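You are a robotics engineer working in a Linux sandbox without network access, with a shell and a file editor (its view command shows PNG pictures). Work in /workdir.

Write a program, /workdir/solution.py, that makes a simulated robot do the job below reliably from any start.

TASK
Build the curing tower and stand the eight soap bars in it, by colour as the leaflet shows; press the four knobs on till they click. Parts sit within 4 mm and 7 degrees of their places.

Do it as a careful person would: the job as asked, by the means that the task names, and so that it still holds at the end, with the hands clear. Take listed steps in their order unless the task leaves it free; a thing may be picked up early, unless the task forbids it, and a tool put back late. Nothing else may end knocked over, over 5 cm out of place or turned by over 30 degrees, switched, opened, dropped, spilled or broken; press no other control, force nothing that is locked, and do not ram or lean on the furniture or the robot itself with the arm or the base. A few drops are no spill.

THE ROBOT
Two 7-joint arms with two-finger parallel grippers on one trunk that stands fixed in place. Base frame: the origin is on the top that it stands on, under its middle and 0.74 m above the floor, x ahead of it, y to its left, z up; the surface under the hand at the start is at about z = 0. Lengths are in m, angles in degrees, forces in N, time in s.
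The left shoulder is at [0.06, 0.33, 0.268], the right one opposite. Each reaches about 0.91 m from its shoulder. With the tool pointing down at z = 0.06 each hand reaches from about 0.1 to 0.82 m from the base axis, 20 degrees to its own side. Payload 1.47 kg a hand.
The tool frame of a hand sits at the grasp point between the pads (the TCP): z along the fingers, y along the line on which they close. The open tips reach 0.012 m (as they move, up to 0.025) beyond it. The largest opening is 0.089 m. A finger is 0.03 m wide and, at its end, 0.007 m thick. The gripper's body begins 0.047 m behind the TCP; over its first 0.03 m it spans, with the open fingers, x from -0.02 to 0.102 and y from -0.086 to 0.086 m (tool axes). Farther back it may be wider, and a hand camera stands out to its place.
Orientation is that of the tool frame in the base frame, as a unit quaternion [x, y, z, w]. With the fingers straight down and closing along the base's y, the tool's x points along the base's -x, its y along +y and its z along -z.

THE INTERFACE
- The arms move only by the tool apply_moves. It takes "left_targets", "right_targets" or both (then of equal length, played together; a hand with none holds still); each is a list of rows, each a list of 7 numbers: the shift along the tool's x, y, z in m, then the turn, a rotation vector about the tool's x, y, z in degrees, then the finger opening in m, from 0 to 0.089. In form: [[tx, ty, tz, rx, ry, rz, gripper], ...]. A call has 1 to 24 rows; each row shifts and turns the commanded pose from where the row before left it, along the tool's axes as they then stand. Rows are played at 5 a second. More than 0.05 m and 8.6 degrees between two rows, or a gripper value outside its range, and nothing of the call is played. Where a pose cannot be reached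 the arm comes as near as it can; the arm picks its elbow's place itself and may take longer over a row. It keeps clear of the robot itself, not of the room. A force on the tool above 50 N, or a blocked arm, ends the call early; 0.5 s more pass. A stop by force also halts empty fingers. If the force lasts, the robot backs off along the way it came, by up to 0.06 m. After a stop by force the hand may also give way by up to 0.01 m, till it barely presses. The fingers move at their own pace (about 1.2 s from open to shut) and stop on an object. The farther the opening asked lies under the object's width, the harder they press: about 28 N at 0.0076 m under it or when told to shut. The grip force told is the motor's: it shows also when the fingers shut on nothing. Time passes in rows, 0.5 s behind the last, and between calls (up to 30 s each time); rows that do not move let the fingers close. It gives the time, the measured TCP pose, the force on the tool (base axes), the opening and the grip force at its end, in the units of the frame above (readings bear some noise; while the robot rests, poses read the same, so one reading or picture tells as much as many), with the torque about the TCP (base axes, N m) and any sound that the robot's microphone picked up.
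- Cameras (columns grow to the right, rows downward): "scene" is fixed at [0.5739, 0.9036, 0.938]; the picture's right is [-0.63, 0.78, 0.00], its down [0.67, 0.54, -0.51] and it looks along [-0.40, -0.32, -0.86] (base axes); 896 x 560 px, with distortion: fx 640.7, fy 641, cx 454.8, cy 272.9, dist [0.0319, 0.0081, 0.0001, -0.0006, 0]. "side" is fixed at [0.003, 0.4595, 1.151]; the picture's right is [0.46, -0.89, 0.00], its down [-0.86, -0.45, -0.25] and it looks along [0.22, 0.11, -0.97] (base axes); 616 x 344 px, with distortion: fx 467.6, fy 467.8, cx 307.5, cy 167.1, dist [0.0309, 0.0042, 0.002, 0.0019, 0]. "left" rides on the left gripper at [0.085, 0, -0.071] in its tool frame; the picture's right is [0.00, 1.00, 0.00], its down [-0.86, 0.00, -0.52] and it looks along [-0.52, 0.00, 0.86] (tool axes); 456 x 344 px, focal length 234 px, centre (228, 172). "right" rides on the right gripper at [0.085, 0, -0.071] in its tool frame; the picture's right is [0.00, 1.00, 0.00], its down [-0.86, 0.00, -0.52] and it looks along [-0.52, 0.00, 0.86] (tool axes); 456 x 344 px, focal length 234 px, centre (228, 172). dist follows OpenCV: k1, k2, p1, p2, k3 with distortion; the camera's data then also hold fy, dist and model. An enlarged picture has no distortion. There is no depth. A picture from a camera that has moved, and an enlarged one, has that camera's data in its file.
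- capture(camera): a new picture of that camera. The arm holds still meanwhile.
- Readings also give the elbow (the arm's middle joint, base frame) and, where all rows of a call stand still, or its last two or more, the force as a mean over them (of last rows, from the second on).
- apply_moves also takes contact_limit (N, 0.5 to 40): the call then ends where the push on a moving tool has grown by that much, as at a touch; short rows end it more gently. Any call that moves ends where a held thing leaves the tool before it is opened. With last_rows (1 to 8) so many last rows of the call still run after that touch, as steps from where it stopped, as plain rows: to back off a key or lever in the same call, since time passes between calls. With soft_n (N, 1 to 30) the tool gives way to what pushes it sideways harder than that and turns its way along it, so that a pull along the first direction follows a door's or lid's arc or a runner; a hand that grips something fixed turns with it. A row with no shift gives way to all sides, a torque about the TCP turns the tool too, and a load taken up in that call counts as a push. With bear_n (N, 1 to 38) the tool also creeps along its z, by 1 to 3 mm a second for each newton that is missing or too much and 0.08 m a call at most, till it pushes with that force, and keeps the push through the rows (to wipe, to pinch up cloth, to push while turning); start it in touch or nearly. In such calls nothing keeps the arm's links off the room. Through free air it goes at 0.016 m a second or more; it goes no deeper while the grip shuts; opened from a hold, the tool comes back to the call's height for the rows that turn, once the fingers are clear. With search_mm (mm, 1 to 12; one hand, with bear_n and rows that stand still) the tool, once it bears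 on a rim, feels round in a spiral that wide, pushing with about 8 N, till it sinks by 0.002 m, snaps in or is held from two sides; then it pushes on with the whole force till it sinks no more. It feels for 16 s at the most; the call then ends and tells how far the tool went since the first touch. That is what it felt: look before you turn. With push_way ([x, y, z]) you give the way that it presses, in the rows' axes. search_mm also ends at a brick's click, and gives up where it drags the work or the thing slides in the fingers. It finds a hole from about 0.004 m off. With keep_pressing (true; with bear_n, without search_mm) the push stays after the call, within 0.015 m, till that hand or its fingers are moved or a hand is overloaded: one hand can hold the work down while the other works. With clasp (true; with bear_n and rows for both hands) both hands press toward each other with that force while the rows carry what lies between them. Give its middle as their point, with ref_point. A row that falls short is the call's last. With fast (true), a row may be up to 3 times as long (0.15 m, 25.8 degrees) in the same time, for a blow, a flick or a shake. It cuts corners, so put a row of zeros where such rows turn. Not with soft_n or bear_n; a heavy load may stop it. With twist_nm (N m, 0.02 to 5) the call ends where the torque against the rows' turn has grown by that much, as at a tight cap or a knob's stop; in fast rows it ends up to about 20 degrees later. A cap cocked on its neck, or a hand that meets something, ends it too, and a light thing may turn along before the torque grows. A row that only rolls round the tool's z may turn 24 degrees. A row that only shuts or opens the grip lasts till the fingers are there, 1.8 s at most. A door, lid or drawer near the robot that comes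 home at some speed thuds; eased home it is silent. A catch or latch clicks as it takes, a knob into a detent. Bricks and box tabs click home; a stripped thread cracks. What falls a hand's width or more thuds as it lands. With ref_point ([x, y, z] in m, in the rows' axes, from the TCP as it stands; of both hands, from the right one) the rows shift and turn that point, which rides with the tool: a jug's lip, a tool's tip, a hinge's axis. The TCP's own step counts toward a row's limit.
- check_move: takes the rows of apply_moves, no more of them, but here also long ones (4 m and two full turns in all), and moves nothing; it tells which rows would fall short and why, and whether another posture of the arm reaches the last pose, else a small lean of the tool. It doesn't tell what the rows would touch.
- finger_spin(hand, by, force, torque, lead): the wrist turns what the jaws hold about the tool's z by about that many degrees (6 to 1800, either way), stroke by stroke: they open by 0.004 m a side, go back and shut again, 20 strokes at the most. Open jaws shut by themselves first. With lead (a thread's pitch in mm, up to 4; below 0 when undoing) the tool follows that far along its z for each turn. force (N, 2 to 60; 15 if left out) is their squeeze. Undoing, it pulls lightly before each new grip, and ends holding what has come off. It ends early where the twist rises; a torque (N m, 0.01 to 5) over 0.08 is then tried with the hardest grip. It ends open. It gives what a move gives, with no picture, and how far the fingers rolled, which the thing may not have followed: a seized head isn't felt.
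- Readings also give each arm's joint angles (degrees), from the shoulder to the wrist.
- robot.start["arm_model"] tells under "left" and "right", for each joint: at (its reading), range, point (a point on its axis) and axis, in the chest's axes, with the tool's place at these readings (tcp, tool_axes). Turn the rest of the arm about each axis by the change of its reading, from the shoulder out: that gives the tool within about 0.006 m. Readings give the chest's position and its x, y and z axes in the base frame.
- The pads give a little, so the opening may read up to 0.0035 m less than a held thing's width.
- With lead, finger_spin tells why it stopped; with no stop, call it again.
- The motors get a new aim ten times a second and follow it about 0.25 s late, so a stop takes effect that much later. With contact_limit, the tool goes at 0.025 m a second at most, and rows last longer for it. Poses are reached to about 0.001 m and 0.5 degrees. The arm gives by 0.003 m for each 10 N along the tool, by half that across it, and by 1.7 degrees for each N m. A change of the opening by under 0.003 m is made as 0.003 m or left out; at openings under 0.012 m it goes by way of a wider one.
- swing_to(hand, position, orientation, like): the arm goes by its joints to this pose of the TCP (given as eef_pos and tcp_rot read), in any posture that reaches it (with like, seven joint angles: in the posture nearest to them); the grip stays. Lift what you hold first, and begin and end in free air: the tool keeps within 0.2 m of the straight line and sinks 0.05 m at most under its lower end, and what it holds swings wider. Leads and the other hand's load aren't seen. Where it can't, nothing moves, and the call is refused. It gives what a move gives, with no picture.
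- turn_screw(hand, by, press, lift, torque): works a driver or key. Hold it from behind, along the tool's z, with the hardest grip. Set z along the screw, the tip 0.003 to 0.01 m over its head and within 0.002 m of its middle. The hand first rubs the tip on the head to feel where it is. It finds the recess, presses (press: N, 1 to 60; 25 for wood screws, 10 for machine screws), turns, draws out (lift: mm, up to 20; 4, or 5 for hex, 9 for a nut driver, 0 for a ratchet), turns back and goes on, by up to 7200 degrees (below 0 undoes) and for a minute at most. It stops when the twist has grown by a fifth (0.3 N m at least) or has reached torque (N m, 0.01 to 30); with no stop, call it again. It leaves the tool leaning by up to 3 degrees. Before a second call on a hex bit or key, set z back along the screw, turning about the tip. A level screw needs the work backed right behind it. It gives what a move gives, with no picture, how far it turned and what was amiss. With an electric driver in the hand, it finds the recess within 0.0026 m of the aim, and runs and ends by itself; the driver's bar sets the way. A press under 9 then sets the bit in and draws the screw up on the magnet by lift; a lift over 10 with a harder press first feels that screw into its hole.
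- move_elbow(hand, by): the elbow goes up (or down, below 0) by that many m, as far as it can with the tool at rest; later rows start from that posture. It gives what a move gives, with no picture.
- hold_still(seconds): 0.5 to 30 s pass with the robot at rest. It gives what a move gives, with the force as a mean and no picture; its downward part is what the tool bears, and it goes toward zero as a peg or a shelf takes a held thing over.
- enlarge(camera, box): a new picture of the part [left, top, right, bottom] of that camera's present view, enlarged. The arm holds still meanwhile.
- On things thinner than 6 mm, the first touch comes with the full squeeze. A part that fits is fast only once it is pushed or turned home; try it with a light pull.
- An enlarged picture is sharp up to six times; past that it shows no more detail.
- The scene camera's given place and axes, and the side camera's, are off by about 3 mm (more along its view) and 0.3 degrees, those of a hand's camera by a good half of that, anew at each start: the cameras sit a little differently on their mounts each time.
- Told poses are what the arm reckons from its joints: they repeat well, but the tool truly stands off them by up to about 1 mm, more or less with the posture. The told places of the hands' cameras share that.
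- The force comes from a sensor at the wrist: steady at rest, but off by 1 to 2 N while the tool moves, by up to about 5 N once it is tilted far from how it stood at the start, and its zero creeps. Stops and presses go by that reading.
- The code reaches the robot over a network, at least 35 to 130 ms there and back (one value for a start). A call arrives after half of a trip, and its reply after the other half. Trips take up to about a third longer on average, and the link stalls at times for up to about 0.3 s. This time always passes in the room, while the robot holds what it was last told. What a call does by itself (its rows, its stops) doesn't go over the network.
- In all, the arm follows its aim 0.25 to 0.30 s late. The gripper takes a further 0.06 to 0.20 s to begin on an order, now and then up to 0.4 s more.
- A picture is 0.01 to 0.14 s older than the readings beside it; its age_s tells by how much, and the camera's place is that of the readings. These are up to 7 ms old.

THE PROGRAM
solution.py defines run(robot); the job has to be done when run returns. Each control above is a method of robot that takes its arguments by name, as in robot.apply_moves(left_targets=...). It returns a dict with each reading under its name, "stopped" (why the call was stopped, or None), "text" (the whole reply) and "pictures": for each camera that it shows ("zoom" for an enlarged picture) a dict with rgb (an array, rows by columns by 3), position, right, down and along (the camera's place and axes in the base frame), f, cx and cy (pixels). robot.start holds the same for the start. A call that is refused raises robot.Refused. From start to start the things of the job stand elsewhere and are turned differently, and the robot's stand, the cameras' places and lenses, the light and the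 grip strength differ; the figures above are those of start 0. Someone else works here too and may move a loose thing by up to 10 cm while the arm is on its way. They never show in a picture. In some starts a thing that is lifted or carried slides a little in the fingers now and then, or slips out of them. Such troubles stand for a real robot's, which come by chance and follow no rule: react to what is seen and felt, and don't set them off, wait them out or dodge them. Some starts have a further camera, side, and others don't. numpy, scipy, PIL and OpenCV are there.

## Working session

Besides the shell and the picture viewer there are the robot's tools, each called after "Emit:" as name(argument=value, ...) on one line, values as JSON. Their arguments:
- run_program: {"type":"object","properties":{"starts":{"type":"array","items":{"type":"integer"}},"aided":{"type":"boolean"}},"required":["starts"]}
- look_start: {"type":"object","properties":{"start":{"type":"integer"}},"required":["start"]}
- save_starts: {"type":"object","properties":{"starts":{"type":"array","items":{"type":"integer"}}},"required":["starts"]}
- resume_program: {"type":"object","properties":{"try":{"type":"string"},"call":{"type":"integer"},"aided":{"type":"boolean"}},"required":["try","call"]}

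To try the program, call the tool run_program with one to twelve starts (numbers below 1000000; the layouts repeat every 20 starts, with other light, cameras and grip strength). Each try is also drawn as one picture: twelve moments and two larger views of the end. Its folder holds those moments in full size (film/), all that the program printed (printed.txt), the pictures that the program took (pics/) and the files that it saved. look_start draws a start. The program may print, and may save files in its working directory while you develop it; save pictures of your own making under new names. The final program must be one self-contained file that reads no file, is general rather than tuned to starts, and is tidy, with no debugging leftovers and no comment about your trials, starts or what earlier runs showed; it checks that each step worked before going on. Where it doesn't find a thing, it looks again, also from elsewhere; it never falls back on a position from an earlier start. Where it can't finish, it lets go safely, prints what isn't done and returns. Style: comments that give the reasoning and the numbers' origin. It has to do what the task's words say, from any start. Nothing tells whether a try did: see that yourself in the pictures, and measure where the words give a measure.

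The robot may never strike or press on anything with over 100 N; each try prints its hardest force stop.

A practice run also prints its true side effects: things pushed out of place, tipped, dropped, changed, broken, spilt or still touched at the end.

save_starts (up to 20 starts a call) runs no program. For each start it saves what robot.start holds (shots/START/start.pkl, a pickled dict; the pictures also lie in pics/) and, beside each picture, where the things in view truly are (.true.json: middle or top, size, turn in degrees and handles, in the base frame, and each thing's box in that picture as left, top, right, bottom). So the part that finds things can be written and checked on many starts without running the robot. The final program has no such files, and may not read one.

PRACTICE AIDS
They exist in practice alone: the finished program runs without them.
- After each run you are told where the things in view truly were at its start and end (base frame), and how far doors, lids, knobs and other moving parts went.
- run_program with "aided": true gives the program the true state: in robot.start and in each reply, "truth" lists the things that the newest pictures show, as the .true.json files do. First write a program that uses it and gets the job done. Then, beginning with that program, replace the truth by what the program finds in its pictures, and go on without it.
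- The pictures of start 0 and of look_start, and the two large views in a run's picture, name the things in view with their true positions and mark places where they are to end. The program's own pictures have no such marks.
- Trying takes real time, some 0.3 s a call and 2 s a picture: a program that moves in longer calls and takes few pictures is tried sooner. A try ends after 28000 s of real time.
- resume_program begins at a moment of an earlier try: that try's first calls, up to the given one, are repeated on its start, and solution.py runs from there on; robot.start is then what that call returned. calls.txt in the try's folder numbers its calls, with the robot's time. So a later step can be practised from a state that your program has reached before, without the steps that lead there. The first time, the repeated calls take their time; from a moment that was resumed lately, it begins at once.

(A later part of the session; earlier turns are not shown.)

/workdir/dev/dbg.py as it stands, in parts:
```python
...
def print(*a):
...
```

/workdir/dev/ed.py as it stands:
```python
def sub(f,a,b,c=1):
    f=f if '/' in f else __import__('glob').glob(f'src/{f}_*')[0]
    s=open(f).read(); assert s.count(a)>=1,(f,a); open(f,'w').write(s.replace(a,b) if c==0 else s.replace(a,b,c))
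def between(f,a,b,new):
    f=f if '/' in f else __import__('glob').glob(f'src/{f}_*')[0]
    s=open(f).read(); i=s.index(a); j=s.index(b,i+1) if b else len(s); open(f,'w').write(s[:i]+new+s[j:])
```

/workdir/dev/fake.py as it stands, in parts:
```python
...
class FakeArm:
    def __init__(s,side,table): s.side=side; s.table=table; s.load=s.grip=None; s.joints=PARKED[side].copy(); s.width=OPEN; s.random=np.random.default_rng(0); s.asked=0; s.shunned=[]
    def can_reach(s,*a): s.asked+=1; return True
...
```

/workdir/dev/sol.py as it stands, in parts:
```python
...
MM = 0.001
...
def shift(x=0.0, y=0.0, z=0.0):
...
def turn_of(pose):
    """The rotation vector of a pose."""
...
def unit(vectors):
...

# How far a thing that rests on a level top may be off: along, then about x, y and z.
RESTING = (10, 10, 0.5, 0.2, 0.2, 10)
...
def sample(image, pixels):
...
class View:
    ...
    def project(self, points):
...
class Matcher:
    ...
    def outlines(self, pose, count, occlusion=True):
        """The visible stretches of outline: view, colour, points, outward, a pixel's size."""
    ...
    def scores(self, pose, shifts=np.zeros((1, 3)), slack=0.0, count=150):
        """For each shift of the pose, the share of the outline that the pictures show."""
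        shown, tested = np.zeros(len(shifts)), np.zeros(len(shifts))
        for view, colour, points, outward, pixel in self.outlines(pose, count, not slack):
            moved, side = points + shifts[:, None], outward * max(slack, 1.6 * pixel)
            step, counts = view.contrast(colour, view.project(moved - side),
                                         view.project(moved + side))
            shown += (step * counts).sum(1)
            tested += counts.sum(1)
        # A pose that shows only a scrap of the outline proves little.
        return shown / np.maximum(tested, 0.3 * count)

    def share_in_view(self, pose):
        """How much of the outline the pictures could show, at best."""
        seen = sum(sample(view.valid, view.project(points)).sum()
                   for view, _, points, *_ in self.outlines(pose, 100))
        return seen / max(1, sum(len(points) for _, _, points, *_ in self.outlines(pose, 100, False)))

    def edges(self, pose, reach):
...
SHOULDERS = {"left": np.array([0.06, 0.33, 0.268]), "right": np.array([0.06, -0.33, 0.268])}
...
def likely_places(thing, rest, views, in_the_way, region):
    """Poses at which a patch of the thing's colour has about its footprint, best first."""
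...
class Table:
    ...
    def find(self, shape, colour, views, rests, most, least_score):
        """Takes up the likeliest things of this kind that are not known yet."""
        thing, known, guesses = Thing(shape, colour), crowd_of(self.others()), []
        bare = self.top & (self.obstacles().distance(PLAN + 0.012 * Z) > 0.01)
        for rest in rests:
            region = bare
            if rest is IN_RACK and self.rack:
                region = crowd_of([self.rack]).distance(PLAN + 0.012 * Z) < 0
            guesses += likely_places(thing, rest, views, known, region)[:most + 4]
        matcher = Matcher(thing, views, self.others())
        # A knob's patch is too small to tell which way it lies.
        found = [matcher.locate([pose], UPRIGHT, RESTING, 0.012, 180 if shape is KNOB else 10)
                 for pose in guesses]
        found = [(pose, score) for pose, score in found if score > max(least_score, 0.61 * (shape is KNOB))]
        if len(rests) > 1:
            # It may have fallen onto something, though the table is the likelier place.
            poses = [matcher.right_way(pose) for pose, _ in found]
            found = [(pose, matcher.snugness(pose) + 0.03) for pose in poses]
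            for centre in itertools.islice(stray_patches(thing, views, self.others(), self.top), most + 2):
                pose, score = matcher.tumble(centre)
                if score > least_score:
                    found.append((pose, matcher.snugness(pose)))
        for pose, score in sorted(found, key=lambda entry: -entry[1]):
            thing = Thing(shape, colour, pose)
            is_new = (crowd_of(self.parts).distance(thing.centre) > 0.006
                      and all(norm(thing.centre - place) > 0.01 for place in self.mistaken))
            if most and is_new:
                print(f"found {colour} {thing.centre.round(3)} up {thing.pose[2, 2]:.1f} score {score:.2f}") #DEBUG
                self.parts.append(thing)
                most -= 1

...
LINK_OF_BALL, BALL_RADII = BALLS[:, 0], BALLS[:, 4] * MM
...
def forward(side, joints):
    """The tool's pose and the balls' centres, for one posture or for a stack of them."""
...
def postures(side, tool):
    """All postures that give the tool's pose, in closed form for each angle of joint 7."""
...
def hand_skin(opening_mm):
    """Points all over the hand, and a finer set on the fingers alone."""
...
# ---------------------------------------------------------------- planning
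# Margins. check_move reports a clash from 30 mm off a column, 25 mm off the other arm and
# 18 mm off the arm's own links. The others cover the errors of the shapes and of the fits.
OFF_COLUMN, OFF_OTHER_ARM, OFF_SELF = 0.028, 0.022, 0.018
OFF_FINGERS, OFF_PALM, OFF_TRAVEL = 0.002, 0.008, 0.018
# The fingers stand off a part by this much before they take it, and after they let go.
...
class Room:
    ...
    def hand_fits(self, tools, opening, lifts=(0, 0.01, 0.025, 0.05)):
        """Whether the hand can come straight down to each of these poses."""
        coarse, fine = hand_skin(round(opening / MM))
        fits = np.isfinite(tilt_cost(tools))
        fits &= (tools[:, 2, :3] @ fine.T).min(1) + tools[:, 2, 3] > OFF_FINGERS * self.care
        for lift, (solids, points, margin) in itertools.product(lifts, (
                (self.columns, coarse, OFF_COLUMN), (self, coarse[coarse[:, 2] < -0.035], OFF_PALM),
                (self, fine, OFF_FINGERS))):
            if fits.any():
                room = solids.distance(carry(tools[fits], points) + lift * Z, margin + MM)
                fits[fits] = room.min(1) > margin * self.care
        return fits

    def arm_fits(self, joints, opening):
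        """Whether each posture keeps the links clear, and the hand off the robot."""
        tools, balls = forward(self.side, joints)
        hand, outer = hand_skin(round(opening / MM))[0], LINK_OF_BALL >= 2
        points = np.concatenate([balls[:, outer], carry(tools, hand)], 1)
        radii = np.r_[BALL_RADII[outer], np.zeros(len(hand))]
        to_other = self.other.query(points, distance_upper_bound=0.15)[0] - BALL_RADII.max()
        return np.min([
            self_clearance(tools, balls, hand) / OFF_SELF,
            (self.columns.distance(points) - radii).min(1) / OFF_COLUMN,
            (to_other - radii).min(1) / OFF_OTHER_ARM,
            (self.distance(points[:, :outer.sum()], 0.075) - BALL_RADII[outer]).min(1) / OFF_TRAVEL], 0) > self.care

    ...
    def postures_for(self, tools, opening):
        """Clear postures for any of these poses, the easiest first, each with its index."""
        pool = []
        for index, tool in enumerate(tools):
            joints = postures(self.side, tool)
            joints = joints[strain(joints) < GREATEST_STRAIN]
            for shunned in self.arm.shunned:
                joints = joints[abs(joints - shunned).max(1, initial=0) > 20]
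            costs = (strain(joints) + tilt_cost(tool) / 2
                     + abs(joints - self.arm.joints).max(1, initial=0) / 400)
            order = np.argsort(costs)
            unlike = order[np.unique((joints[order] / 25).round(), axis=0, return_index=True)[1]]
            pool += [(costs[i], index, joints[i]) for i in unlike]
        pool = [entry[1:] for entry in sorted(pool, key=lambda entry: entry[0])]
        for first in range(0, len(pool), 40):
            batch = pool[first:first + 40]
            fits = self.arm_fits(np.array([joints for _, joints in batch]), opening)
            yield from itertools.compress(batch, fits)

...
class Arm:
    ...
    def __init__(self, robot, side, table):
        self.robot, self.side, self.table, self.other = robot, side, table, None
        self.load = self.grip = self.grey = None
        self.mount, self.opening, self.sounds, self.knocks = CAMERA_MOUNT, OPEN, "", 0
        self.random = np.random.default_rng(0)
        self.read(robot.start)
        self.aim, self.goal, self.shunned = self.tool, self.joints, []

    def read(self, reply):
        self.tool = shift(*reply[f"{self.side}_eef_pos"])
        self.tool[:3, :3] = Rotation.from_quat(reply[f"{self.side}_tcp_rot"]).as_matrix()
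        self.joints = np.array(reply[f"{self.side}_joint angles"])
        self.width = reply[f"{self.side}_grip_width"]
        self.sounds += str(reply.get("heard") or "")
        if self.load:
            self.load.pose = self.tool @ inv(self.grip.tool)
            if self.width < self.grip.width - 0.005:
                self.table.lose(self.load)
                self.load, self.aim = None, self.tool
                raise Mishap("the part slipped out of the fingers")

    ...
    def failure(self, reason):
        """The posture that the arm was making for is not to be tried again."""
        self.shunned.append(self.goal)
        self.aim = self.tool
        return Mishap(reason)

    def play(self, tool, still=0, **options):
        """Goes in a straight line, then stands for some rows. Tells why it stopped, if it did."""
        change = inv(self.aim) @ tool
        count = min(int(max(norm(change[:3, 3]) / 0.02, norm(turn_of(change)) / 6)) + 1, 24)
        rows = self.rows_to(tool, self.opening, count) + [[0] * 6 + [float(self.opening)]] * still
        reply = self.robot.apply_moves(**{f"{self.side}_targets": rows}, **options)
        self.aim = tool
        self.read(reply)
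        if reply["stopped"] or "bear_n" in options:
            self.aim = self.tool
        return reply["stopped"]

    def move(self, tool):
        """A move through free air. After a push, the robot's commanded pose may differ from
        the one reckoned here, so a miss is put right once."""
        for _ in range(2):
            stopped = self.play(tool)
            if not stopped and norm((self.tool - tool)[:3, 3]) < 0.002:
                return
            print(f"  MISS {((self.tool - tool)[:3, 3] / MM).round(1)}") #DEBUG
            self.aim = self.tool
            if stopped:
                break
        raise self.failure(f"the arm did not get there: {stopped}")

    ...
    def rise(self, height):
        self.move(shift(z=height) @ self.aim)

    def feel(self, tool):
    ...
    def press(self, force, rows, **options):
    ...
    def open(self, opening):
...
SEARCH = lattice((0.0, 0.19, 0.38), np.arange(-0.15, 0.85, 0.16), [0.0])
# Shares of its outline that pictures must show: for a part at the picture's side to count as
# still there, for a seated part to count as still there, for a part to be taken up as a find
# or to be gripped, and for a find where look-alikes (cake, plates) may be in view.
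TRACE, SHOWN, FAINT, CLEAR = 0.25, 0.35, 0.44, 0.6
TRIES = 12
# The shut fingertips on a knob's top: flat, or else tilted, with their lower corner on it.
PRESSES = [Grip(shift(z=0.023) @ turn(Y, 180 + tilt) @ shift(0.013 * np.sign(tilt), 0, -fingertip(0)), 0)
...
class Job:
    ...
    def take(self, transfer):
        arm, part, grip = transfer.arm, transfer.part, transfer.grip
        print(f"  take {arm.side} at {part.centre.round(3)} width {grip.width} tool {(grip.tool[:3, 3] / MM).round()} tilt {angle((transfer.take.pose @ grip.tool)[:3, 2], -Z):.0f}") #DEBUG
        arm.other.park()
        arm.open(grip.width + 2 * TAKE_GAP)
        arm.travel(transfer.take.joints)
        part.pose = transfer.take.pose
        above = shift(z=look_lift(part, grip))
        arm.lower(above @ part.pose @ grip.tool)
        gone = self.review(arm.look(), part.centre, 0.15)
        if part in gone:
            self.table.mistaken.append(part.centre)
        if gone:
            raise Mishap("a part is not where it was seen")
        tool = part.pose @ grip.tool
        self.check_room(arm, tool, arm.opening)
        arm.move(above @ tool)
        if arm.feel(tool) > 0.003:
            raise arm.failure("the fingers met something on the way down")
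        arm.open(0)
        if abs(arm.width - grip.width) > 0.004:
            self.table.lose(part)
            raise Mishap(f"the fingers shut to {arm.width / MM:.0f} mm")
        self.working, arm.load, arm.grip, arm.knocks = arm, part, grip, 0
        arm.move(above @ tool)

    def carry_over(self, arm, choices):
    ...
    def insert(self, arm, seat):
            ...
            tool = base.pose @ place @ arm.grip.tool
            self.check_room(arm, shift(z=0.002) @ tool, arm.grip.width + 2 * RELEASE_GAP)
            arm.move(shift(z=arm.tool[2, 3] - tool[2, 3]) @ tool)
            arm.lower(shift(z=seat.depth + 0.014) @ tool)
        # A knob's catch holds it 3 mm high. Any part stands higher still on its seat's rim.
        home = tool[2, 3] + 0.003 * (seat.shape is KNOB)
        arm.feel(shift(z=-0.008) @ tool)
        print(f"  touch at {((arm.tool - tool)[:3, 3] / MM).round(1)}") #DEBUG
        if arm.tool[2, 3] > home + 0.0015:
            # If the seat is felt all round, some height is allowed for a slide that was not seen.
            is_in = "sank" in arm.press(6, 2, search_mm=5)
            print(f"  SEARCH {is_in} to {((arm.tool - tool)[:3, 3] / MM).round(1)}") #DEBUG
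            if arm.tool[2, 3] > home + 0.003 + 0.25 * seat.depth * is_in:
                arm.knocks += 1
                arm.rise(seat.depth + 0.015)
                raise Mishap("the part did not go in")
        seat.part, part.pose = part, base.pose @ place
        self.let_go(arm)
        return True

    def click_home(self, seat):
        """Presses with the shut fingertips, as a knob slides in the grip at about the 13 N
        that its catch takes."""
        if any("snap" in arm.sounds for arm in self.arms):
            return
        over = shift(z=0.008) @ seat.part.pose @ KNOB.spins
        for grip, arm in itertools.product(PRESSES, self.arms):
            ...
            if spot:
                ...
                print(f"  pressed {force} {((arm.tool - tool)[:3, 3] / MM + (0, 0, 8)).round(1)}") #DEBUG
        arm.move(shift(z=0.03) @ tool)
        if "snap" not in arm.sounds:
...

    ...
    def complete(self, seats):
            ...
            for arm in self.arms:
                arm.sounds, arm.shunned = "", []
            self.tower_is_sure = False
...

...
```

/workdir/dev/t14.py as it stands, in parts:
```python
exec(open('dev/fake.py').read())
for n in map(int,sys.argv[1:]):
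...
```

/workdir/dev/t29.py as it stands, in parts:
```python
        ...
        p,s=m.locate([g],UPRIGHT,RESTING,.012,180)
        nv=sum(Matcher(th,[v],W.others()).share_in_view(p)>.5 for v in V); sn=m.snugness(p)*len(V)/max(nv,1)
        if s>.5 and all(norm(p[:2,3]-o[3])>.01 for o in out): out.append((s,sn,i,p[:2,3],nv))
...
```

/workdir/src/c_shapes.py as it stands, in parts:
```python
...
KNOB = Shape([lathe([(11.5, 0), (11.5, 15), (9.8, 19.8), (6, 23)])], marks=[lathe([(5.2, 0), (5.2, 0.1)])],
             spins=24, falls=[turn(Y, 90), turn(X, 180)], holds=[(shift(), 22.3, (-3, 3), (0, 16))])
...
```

```bash
cd /workdir; export OMP_NUM_THREADS=1; cat > /tmp/e.py <<'E'
exec(open('dev/ed.py').read())
sub('d','return shown / np.maximum(tested, 0.3 * count)','return shown / np.maximum(tested, 0.3 * count * max(len(self.views), 1) ** 0.5)')
sub('e','''            guesses += likely_places(thing, rest, views, known, region)[:most + 4]
''','''            # A knob in shade makes a fainter patch than many a light spot on the table.
            spare = 36 // len(rests) if shape is KNOB else 4
            guesses += likely_places(thing, rest, views, known, region)[:most + spare]
''')
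sub('e','''                      and all(norm(thing.centre - place) > 0.01 for place in self.mistaken))
            if most and is_new:''','''                      and all(norm(thing.centre - place) > 0.01 for place in self.mistaken))
            # Among look-alikes, one view is not enough.
            if most and is_new and (least_score < CLEAR or matcher.times_in_view(pose) > 1.3):''')
sub('d','''    def share_in_view(self, pose):
        """How much of the outline the pictures could show, at best."""
        seen = sum(sample(view.valid, view.project(points)).sum()
                   for view, _, points, *_ in self.outlines(pose, 100))
        return seen / max(1, sum(len(points) for _, _, points, *_ in self.outlines(pose, 100, False)))
''','''    def times_in_view(self, pose):
        """The shares of the outline that the views could show, added up."""
        seen, whole = Counter(), Counter()
        for view, _, points, *_ in self.outlines(pose, 100):
            seen[view] += sample(view.valid, view.project(points)).sum()
        for view, _, points, *_ in self.outlines(pose, 100, occlusion=False):
            whole[view] += len(points)
        return sum(seen[view] / whole[view] for view in whole)
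''')
sub('i','share_in_view','times_in_view',0)
between('i','# Shares of its outline that pictures must show','TRIES =','')
sub('d','''# How far a thing that rests''','''# Shares of its outline that pictures must show: for a part at the picture's side to count as
# still there, for a seated part to count as still there, for a part to be taken up as a find
# or to be gripped, and for a find where look-alikes (cake, plates) may be in view.
TRACE, SHOWN, FAINT, CLEAR = 0.25, 0.35, 0.44, 0.6

# How far a thing that rests''')
sub('e','''        found = [(pose, score) for pose, score in found if score > max(least_score, 0.61 * (shape is KNOB))]''','''        found = [(pose, score) for pose, score in found if score > (CLEAR if shape is KNOB else least_score)]''')
sub('e','''                if score > least_score:
                    found.append''','''                if score > (CLEAR if shape is KNOB else least_score):
                    found.append''')
# guard
sub('g','''# Margins. check_move reports a clash from 30 mm off a column, 25 mm off the other arm and
# 18 mm off the arm's own links. The others cover the errors of the shapes and of the fits.
OFF_COLUMN, OFF_OTHER_ARM, OFF_SELF = 0.028, 0.022, 0.018
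''','''# Margins. check_move reports a clash from about 28 mm off a column (for the fingers, as if
# they stood 18 mm wider apart), 22 mm off the other arm and 18 mm off the arm's own links.
OFF_COLUMN, WIDER_MM, OFF_OTHER_ARM, OFF_SELF = 0.028, 18, 0.022, 0.018
# These cover the errors of the shapes and of the fits.
''')
sub('g','''        coarse, fine = hand_skin(round(opening / MM))
        fits = np''','''        coarse, fine = hand_skin(round(opening / MM))
        wide = hand_skin(round(opening / MM) + WIDER_MM)[0]
        fits = np''')
sub('g','(self.columns, coarse, OFF_COLUMN), (self,','(self.columns, wide, OFF_COLUMN), (self,')
sub('g','hand, outer = hand_skin(round(opening / MM))[0], LINK_OF_BALL >= 2','hand, outer = hand_skin(round(opening / MM) + WIDER_MM)[0], LINK_OF_BALL >= 2')
sub('g','''            joints = postures(self.side, tool)
            joints = joints[strain''','''            if any(norm((tool - barred)[:3, 3]) < 0.012 and norm(turn_of(inv(barred) @ tool)) < 10
                   for barred in self.arm.barred):
                continue
            joints = postures(self.side, tool)
            joints = joints[strain''')
sub('h','''        self.aim, self.goal, self.shunned = self.tool, self.joints, []
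''','''        self.aim, self.goal, self.shunned, self.barred = self.tool, self.joints, [], []
''')
sub('h','''        self.sounds += str(reply.get("heard") or "")
''','''        self.sounds += str(reply.get("heard") or "")
        self.fell_short = "out of reach" in reply.get("text", "")
''')
sub('h','''        """The posture that the arm was making for is not to be tried again."""
        self.shunned.append(self.goal)
''','''        """The posture that the arm was making for is not to be tried again, and if the robot
        would not go there, nor is that pose of the tool."""
        self.shunned.append(self.goal)
        if self.fell_short:
            self.barred.append(forward(self.side, self.goal)[0])
            reason = "the robot would not go all the way"
''')
sub('h','''        if reply["stopped"] or "bear_n" in options:''','''        if reply["stopped"] or self.fell_short or "bear_n" in options:''')
sub('h','''            if stopped:
                break
''','''            if stopped or self.fell_short:
                break
''')
sub('h','''        self.move(shift(z=height) @ self.aim)
''','''        """Where the arm is folded so tightly that the robot will not go straight up, the
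        tool goes a little outwards as well."""
        goal = shift(z=height) @ self.aim
        if self.play(goal):
            raise self.failure("the arm was stopped as it rose")
        if self.fell_short:
            print("  RISE fell short") #DEBUG
            outwards = 0.012 * unit((goal[:3, 3] - SHOULDERS[self.side]) * (1, 1, 0))
            self.move(shift(*outwards + 0.004 * Z) @ self.aim)
            goal = shift(*outwards) @ goal
        if norm((self.tool - goal)[:3, 3]) > 0.002:
            self.aim = self.tool
            self.move(goal)
''')
sub('i','''        self.working, arm.load, arm.grip, arm.knocks = arm, part, grip, 0
        arm.move(above @ tool)
''','''        self.working, arm.load, arm.grip, arm.knocks = arm, part, grip, 0
        arm.rise(above[2, 3])
''')
sub('i','arm.move(shift(z=0.03) @ tool)','arm.rise(0.04)')
sub('i','arm.sounds, arm.shunned = "", []','arm.sounds, arm.shunned, arm.barred = "", [], []')
sub('i','''        if arm.tool[2, 3] > home + 0.0015:
            # If the seat''','''        if arm.tool[2, 3] > home + 0.0015:
            # Friction in the seat's chamfer may have stopped it, which a plain push overcomes.
            arm.press(7, 1)
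            print(f"  PUSH to {((arm.tool - tool)[:3, 3] / MM).round(1)}") #DEBUG
        if arm.tool[2, 3] > home + 0.0015:
            # If the seat''')
sub('dev/fake.py','s.shunned=[]','s.shunned=[]; s.barred=[]')
E
python /tmp/e.py; ./build.sh; sed -i 's/share_in_view/times_in_view/' dev/t29.py; grep -n "fingertip(opening" -A3 src/c_shapes.py | head; (python dev/t14.py $(seq 20 29) > /tmp/o1 2>&1 & python dev/t14.py $(seq 30 39) > /tmp/o2 2>&1; wait); cat /tmp/o1 /tmp/o2 | sed 's/\[[0-9]*s\]//g; s/ asked 0//; s/ ..:t8 / /g; s/ ..:t15 / /g; s/ ..:t15 / /g; s/ ..:t8 / /g; s/ pi:L//g'| cut -c1-330
```

```text
104:def fingertip(opening):
105-    """How far the tips lie beyond the TCP: the fingers swing on links of 55 mm."""
106-    return np.sqrt(0.055 ** 2 - (opening / 2 - 0.0082) ** 2) - 0.030
107-
--
112:    half, tip = opening_mm / 2, fingertip(opening_mm * MM) / MM
113-    links = [(15, half + 2, tip - 40), (15, half + 18, tip - 44), (15, 15, -47), (15, 32, -47),
114-             (7, 57 + 0.68 * half, tip - 66), (7, 57 + 0.68 * half, -75)]
115-    return [solid for side in (-1, 1) for solid in (
20: pu: po: kn: kn:t8s2.7 kn:t23 ye:t15L | 48s
21: pu:t30 ye:L pi:t15L | 23s
22: po:t15 | 34s
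23: po:t15 | 21s
24: kn:t15s2.0 kn:t23s2.0 | 41s
25: kn:Rt8s2.0 kn:t30s1.5s1.7 ye:t15s2.0 | 40s
26: pu:FAIL[(0.076, 0.425)]->[0.206, 0.232] sh:s1.6 kn:t23 | 30s
27: pu:t15 sh:s1.7 pi:t15L ye:t30 | 28s
28: pu:t15 kn:t23 pi:t15L | 28s
29: kn:t8s2.1 kn:t30s2.4 ye:L | 34s
30: pu:t30 kn:t8s2.0 | 41s
31: pu:s1.8 kn-none | 29s
32: pu:t30 sh:s1.7 kn:t23s2.0 | 28s
33: pu:t15 kn:t8!noroute!noroute ye:t15L pi:t15L ye:L | 32s
34: kn:t15s1.6 kn:t23s2.1 ye:L | 43s
35: pu:t15s1.7 po:Rt15v1 po:Rv1 po:R kn:t23 ye:t30L | 41s
36: po:t15 kn:t8v2 kn:t8s2.3 ye:s1.6 | 32s
37: pu:t15 sh:s1.7 kn:t23s2.1 | 20s
38: kn:t22s1.8 kn:t30 kn:FAIL[(0.064, 0.439)]->[0.018, 0.538] | 41s
39: po:t15 kn:t23 kn-none | 21s
```

```bash
cd /workdir; wc -l src/*.py; cat build.sh; ls dev
```

```text
   15 src/a_head.py
  130 src/b_geom.py
  128 src/c_shapes.py
  300 src/d_vision.py
  225 src/e_table.py
  106 src/f_body.py
  244 src/g_plan.py
  209 src/h_arm.py
  545 src/i_job.py
 1902 total
#!/bin/bash
cd /workdir; python3 - "$@" <<'P'
import glob,sys
txt='\n\n\n'.join(open(f).read().strip('\n') for f in sorted(glob.glob('src/*.py')))+'\n'
open('dev/sol.py','w').write(txt)
if len(sys.argv)>1:
    open('solution.py','w').write(txt+''.join('\n\n'+open(f).read() for f in sys.argv[1:] if f!='final'))
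P
anom.sh
body.py
crop.py
data.py
dbg.py
e1.py
e2.py
e5.py
e9.py
ed.py
fake.py
geo.py
held.py
kin.py
lib0.py
lib1.py
m1.py
m_scene0.png
m_scene12.png
m_scene18.png
m_scene6.png
mont.py
o.png
offs.npy
ov.py
pairs.pkl
pp.sh
scn1.py
sol.py
sv.py
t1.py
t10.py
t11.py
t12.py
t13.py
t14.py
t15.py
t16.py
t17.py
t18.py
t2.py
t20.py
t21.py
t22.py
t23.py
t24.py
t25.py
t26.py
t27.py
t28.py
t29.py
t3.py
t4.py
t5.py
t6.py
t7.py
t8.py
t9.py
t_cls.py
t_col.py
t_dims.py
t_m.py
tab20.pkl
tab21.pkl
tab22.pkl
tab23.pkl
tab24.pkl
tab25.pkl
tab26.pkl
tab27.pkl
tab28.pkl
tab29.pkl
tab30.pkl
tab31.pkl
tab32.pkl
tab33.pkl
tab34.pkl
tab35.pkl
tab36.pkl
tab37.pkl
tab38.pkl
tab39.pkl
v.png
v2.png
vz.py
```

```bash
cd /workdir; cat src/a_head.py src/b_geom.py src/c_shapes.py
```

```text
"""Builds the soap curing tower."""
import itertools
from collections import Counter
from contextlib import suppress
from dataclasses import dataclass
from functools import lru_cache

import cv2
import numpy as np
from numpy.linalg import inv, norm
from scipy.spatial import ConvexHull, KDTree
from scipy.spatial.transform import Rotation

MM = 0.001
X, Y, Z = np.eye(3)
# ---------------------------------------------------------------- poses and solids
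# A pose is a 4 x 4 matrix. Lengths are in m and angles in degrees, unless mm are named.

def shift(x=0.0, y=0.0, z=0.0):
    pose = np.eye(4)
    pose[:3, 3] = x, y, z
    return pose


def turn(axis, degrees=1.0):
    pose = np.eye(4)
    pose[:3, :3] = Rotation.from_rotvec(np.asarray(axis) * degrees, degrees=True).as_matrix()
    return pose


def about(point, motion):
    """The motion, with the point as its pivot."""
    return shift(*point) @ motion @ shift(*-point)


def carry(pose, points):
    """Points given in the frame of the pose (or of a stack of poses), in its parent's."""
    points = np.asarray(points)
    if points.ndim == 1:
        return pose[..., :3, :3] @ points + pose[..., :3, 3]
    return points @ np.swapaxes(pose[..., :3, :3], -1, -2) + pose[..., None, :3, 3]


def turn_of(pose):
    """The rotation vector of a pose."""
    return Rotation.from_matrix(pose[:3, :3]).as_rotvec(degrees=True)


def angle(a, b):
    """The angle between unit vectors."""
    return np.degrees(np.arccos(np.clip(a @ b, -1, 1)))


def unit(vectors):
    return vectors / (norm(vectors, axis=-1, keepdims=True) + 1e-12)


def ramp(value, zero, one):
    return np.clip((value - zero) / (one - zero), 0, 1)


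def lattice(*axes):
    return np.stack(np.meshgrid(*axes, indexing="ij"), -1).reshape(-1, len(axes))


def span(reach, step):
    """Values from -reach to reach, with 0 among them."""
    return np.arange(-int(reach / step), int(reach / step) + 1) * step


class Solid:
    """The convex hull of points given in mm: its corners, bounding planes and edges."""

    def __init__(self, points):
        points = np.asarray(points, float) * MM
        hull = ConvexHull(points)
        normals = hull.equations[:, :3]
        self.corners = points[hull.vertices]
        self.planes = np.unique(hull.equations.round(6), axis=0)
        # For each edge: its two ends and the normals of its two faces.
        self.edges = np.array([
            (*points[np.delete(hull.simplices[i], k)], normals[i], normals[j])
            for i, neighbours in enumerate(hull.neighbors) for k, j in enumerate(neighbours)
            if i < j and normals[i] @ normals[j] < 0.99999])

    def skin(self, spacing):
        """Points spread over the surface."""
        spread = [np.linspace(a, b, 2 + int(norm(b - a) / spacing))
                  for a, b in self.edges[:, :2]]
        grid = lattice(*[np.linspace(a, b, 2 + int((b - a) / spacing))
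                         for a, b in zip(self.corners.min(0), self.corners.max(0))])
        height = (grid @ self.planes[:, :3].T + self.planes[:, 3]).max(1)
        points = np.vstack([self.corners, *spread, grid[(height < 1e-5) & (height > -spacing / 2)]])
        return points[np.unique((points / spacing * 1.5).round(), axis=0, return_index=True)[1]]


def box(xs, ys, zs):
    return Solid(lattice(xs, ys, zs))


def lathe(profile, centre=(0, 0), sides=20):
    """A solid of revolution about z, from pairs of radius and height."""
    turns = np.arange(sides) * 2 * np.pi / sides
    return Solid([(centre[0] + r * np.cos(a), centre[1] + r * np.sin(a), z)
                  for r, z in profile for a in turns])


class Crowd:
    """Solids, each with its pose, for tests of distance and of the line of sight."""

    def __init__(self, members):
        self.planes = [(solid.planes @ inv(pose)).astype(np.float32) for solid, pose in members]
        corners = [carry(pose, solid.corners) for solid, pose in members]
        self.lows = np.reshape([points.min(0) for points in corners], (-1, 3))
        self.highs = np.reshape([points.max(0) for points in corners], (-1, 3))

    def distance(self, points, far=0.1):
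        """From each point to the nearest solid; near corners it errs on the small side."""
        flat = points.reshape(-1, 3).T.astype(np.float32, order="C")
        nearest = np.full(flat.shape[1], far, np.float32)
        lows, highs = np.float32(self.lows - far), np.float32(self.highs + far)
        for i in np.flatnonzero(((flat.max(1) > lows) & (flat.min(1) < highs)).all(1)):
            near = ((flat > lows[i, :, None]) & (flat < highs[i, :, None])).all(0)
            heights = self.planes[i][:, :3] @ flat[:, near] + self.planes[i][:, 3:]
            nearest[near] = np.minimum(nearest[near], heights.max(0))
        return nearest.reshape(points.shape[:-1])

    def hides(self, eye, points, margin=0.0):
        """Whether a solid, grown by the margin, is in the way from the eye to each point."""
        hidden = np.zeros(len(points), bool)
        rays = unit(points - eye)
        offsets = (self.lows + self.highs) / 2 - eye
        radii = norm(self.highs - self.lows, axis=1) / 2 + margin
        passing = (offsets ** 2).sum(1)[:, None] - (offsets @ rays.T) ** 2 < radii[:, None] ** 2
        for i in np.flatnonzero(passing.any(1)):
            planes = self.planes[i]
            start = planes[:, :3] @ eye[:, None] + planes[:, 3:] - margin
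            end = planes[:, :3] @ points[passing[i]].T + planes[:, 3:] - margin
            outside = start[:, 0] > 0
            if outside.any():
                crossing = start / np.where(start == end, 1e-9, start - end)
                enters = np.where(end[outside] < 0, crossing[outside], 2).max(0)
                leaves = np.where(end[~outside] > 0, crossing[~outside], 1).min(0, initial=1)
                hidden[passing[i]] |= enters < leaves
        return hidden
# ---------------------------------------------------------------- the kit
# Sizes are in mm, measured in close pictures. A part's origin is the middle of its foot.

class Shape:
    """What one kind of thing looks like, how it can lie, and where fingers can hold it.

    solids: its body. marks: dark patches on it. spins: how many turns about its z leave it
    the same. falls: turns that lay it down in other ways. holds: for each way to hold it,
    a frame whose y is the closing line, the width along that line, and the x and z extents
    of the face that the pads touch.
    """

    def __init__(self, solids, marks=(), spins=2, falls=(), holds=()):
        self.solids, self.marks, self.holds = list(solids), list(marks), holds
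        self.round = spins > 2
        self.spins = np.array([turn(Z, 360 * k / spins) for k in range(spins)])
        self.corners = np.vstack([solid.corners for solid in self.solids])
        self.centre = (self.corners.min(0) + self.corners.max(0)) / 2
        self.radius = norm(self.corners - self.centre, axis=1).max()
        self.body = Crowd([(solid, np.eye(4)) for solid in self.solids])
        self.edges = np.vstack([solid.edges for solid in self.solids + self.marks])
        self.is_mark = np.arange(len(self.edges)) >= sum(len(s.edges) for s in self.solids)
        self.skin = np.vstack([solid.skin(self.radius / 6) for solid in self.solids])
        self.rests = [np.eye(4)] + [self.grounded(fall) for fall in falls]

    def grounded(self, pose):
        """The pose, shifted till the lowest corner is on the table and the centre over the origin."""
        return shift(*-carry(pose, self.centre)[:2], -carry(pose, self.corners)[:, 2].min()) @ pose

    def settled(self, pose):
        """How it comes to rest when it is let go in this pose on the table."""
        ups = [pose[:3, :3] @ (rest @ spin)[2, :3] for rest in self.rests for spin in self.spins]
        up = max(ups, key=lambda up: up[2])
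        righted = turn(unit(np.cross(up, Z)), angle(up, Z)) @ pose
        return shift(*carry(pose, self.centre)[:2]) @ self.grounded(righted)

    def outline(self, eye, count):
        """Points along the outline as seen from the eye, the outward direction at each, and
        whether it belongs to a mark."""
        a, b, face, other_face = self.edges.transpose(1, 0, 2)
        sight = unit(a + b - 2 * eye)
        across = np.cross(b - a, sight)
        on_outline = (face * sight).sum(1) * (other_face * sight).sum(1) < 0
        length = norm(across, axis=1) * on_outline
        ends = np.cumsum(length)
        places = (np.arange(count) + 0.5) / count * ends[-1]
        edge = np.searchsorted(ends, places)
        points = b[edge] + (a - b)[edge] * ((ends[edge] - places) / length[edge])[:, None]
        outward = unit(across * (across * (face + other_face)).sum(1, keepdims=True) * 1e9)[edge]
        # Where one solid stands against another there is no outline, and a mark on the far
        # side does not show.
        mark = self.is_mark[edge]
        ray_ends = np.where(mark[:, None], points + 3 * MM * unit(eye - points),
                            eye + 2 * (points + 0.4 * MM * outward - eye))
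        keep = ~self.body.hides(eye, ray_ends)
        return points[keep], outward[keep], mark[keep]


def wave_of_soap(middle):
    """One of the three waves of a bar's top, with the bar under it."""
    along = np.linspace(-0.5, 0.5, 9)
    side = [(middle + 56 / 3 * t, z) for t in along for z in (0, 46 + 2 * np.cos(2 * np.pi * t))]
    return Solid([(x, y, z) for x in (-11, 11) for y, z in side])


POST_PLACES = [(u, v) for u in (-108, 108) for v in (-31, 31)]
BASE = Shape([box((-126, 126), (-48, 48), (4, 24)),
              box((-126, -90), (-48, 48), (4, 34)), box((90, 126), (-48, 48), (4, 34))],
             marks=[lathe([(10.5, 33.2), (10.5, 33.3)], place) for place in POST_PLACES])
HANDLE = box((-5, 5), (-24, 24), (16, 38))
SHELF = Shape([box((-126, 126), (-48, 48), (0, 16))],
              marks=[HANDLE] + [lathe([(5.5, 15.4), (5.5, 15.5)], place) for place in POST_PLACES],
              holds=[(turn(Z, 90), 10, (-24, 24), (16, 38))])
SOAP = Shape([wave_of_soap(middle) for middle in (-56 / 3, 0, 56 / 3)],
             falls=[turn(Y, 90), turn(X, 90), turn(X, 180)],
             holds=[(turn(Z, 90), 22, (-28, 28), (0, 46)), (shift(), 56, (-11, 11), (0, 44)),
                    (shift(z=0.024) @ turn(X, 90), 48, (-11, 11), (-28, 28))])
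POST = Shape([lathe([(10, 0), (10, 92)]), lathe([(5, 92), (5, 118.5), (3.8, 120)])],
             spins=24, falls=[turn(Y, 90)], holds=[(shift(), 20, (-3, 3), (0, 92))])
KNOB = Shape([lathe([(11.5, 0), (11.5, 15), (9.8, 19.8), (6, 23)])], marks=[lathe([(5.2, 0), (5.2, 0.1)])],
             spins=24, falls=[turn(Y, 90), turn(X, 180)], holds=[(shift(), 22.3, (-3, 3), (0, 16))])

TOWER = Shape([box((-126, 126), (-48, 48), (0, 143))])

# The posts come standing in a rack, 6 mm above the table. The leaflet leans back by 30 degrees.
RACK = Shape([box((-108, 108), (-26, 26), (0, 23))])
IN_RACK = shift(z=0.006)
LEAFLET = Shape([Solid([(x + thick, y, z) for x, z in ((0, 0), (150, 262))
                        for y in (-210, 210) for thick in (0, 3)])], spins=1)


# ---------------------------------------------------------------- the hand
OPEN = 0.089
# The camera in the tool frame, as the interface gives it: right, down, along, position.
CAMERA_MOUNT = np.array([[0, -0.8557, -0.5175, 0.085], [1, 0, 0, 0],
                         [0, -0.5175, 0.8557, -0.071], [0, 0, 0, 1]])
PALM = [Solid([(x * side, y, z) for x, z in ((21, -47), (36, -75), (36, -150))
               for side in (-1, 1) for y in (-50, 50)]),
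        box((-56, -32), (-18, 18), (-123, -86)),
        Solid(np.vstack([lattice((75, 108), (-16, 16), (-104, -66)),
                         lattice((35,), (-10, 10), (-135, -119))]))]


def fingertip(opening):
    """How far the tips lie beyond the TCP: the fingers swing on links of 55 mm."""
    return np.sqrt(0.055 ** 2 - (opening / 2 - 0.0082) ** 2) - 0.030


@lru_cache(None)
def fingers(opening_mm):
    """For each finger: its plate, the rib on its back, and its links."""
    half, tip = opening_mm / 2, fingertip(opening_mm * MM) / MM
    links = [(15, half + 2, tip - 40), (15, half + 18, tip - 44), (15, 15, -47), (15, 32, -47),
             (7, 57 + 0.68 * half, tip - 66), (7, 57 + 0.68 * half, -75)]
    return [solid for side in (-1, 1) for solid in (
        box((-15, 15), side * np.array([half, half + 7.5]), (tip - 40, tip)),
        box((-9, 9), side * np.array([half, half + 14]), (tip - 45, tip - 8)),
        Solid([(x * face, y * side, z) for face in (-1, 1) for x, y, z in links]))]


def finger_end(side, inner, outer, half_width, tip):
    return Solid([(x * face, y * side, z) for face in (-1, 1) for y in (inner, outer) for x, z in (
        (half_width, -25), (half_width, tip - 1.2), (half_width - 1.2, tip))])


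# The ends of the open fingers, plate and pad, more exactly: the camera is gauged by them.
OPEN_FINGERS = Shape([finger_end(side, *sizes) for side in (-1, 1)
                      for sizes in ((46.9, 51.9, 15, 11.5), (44.4, 46.9, 14, 10.5))])
```

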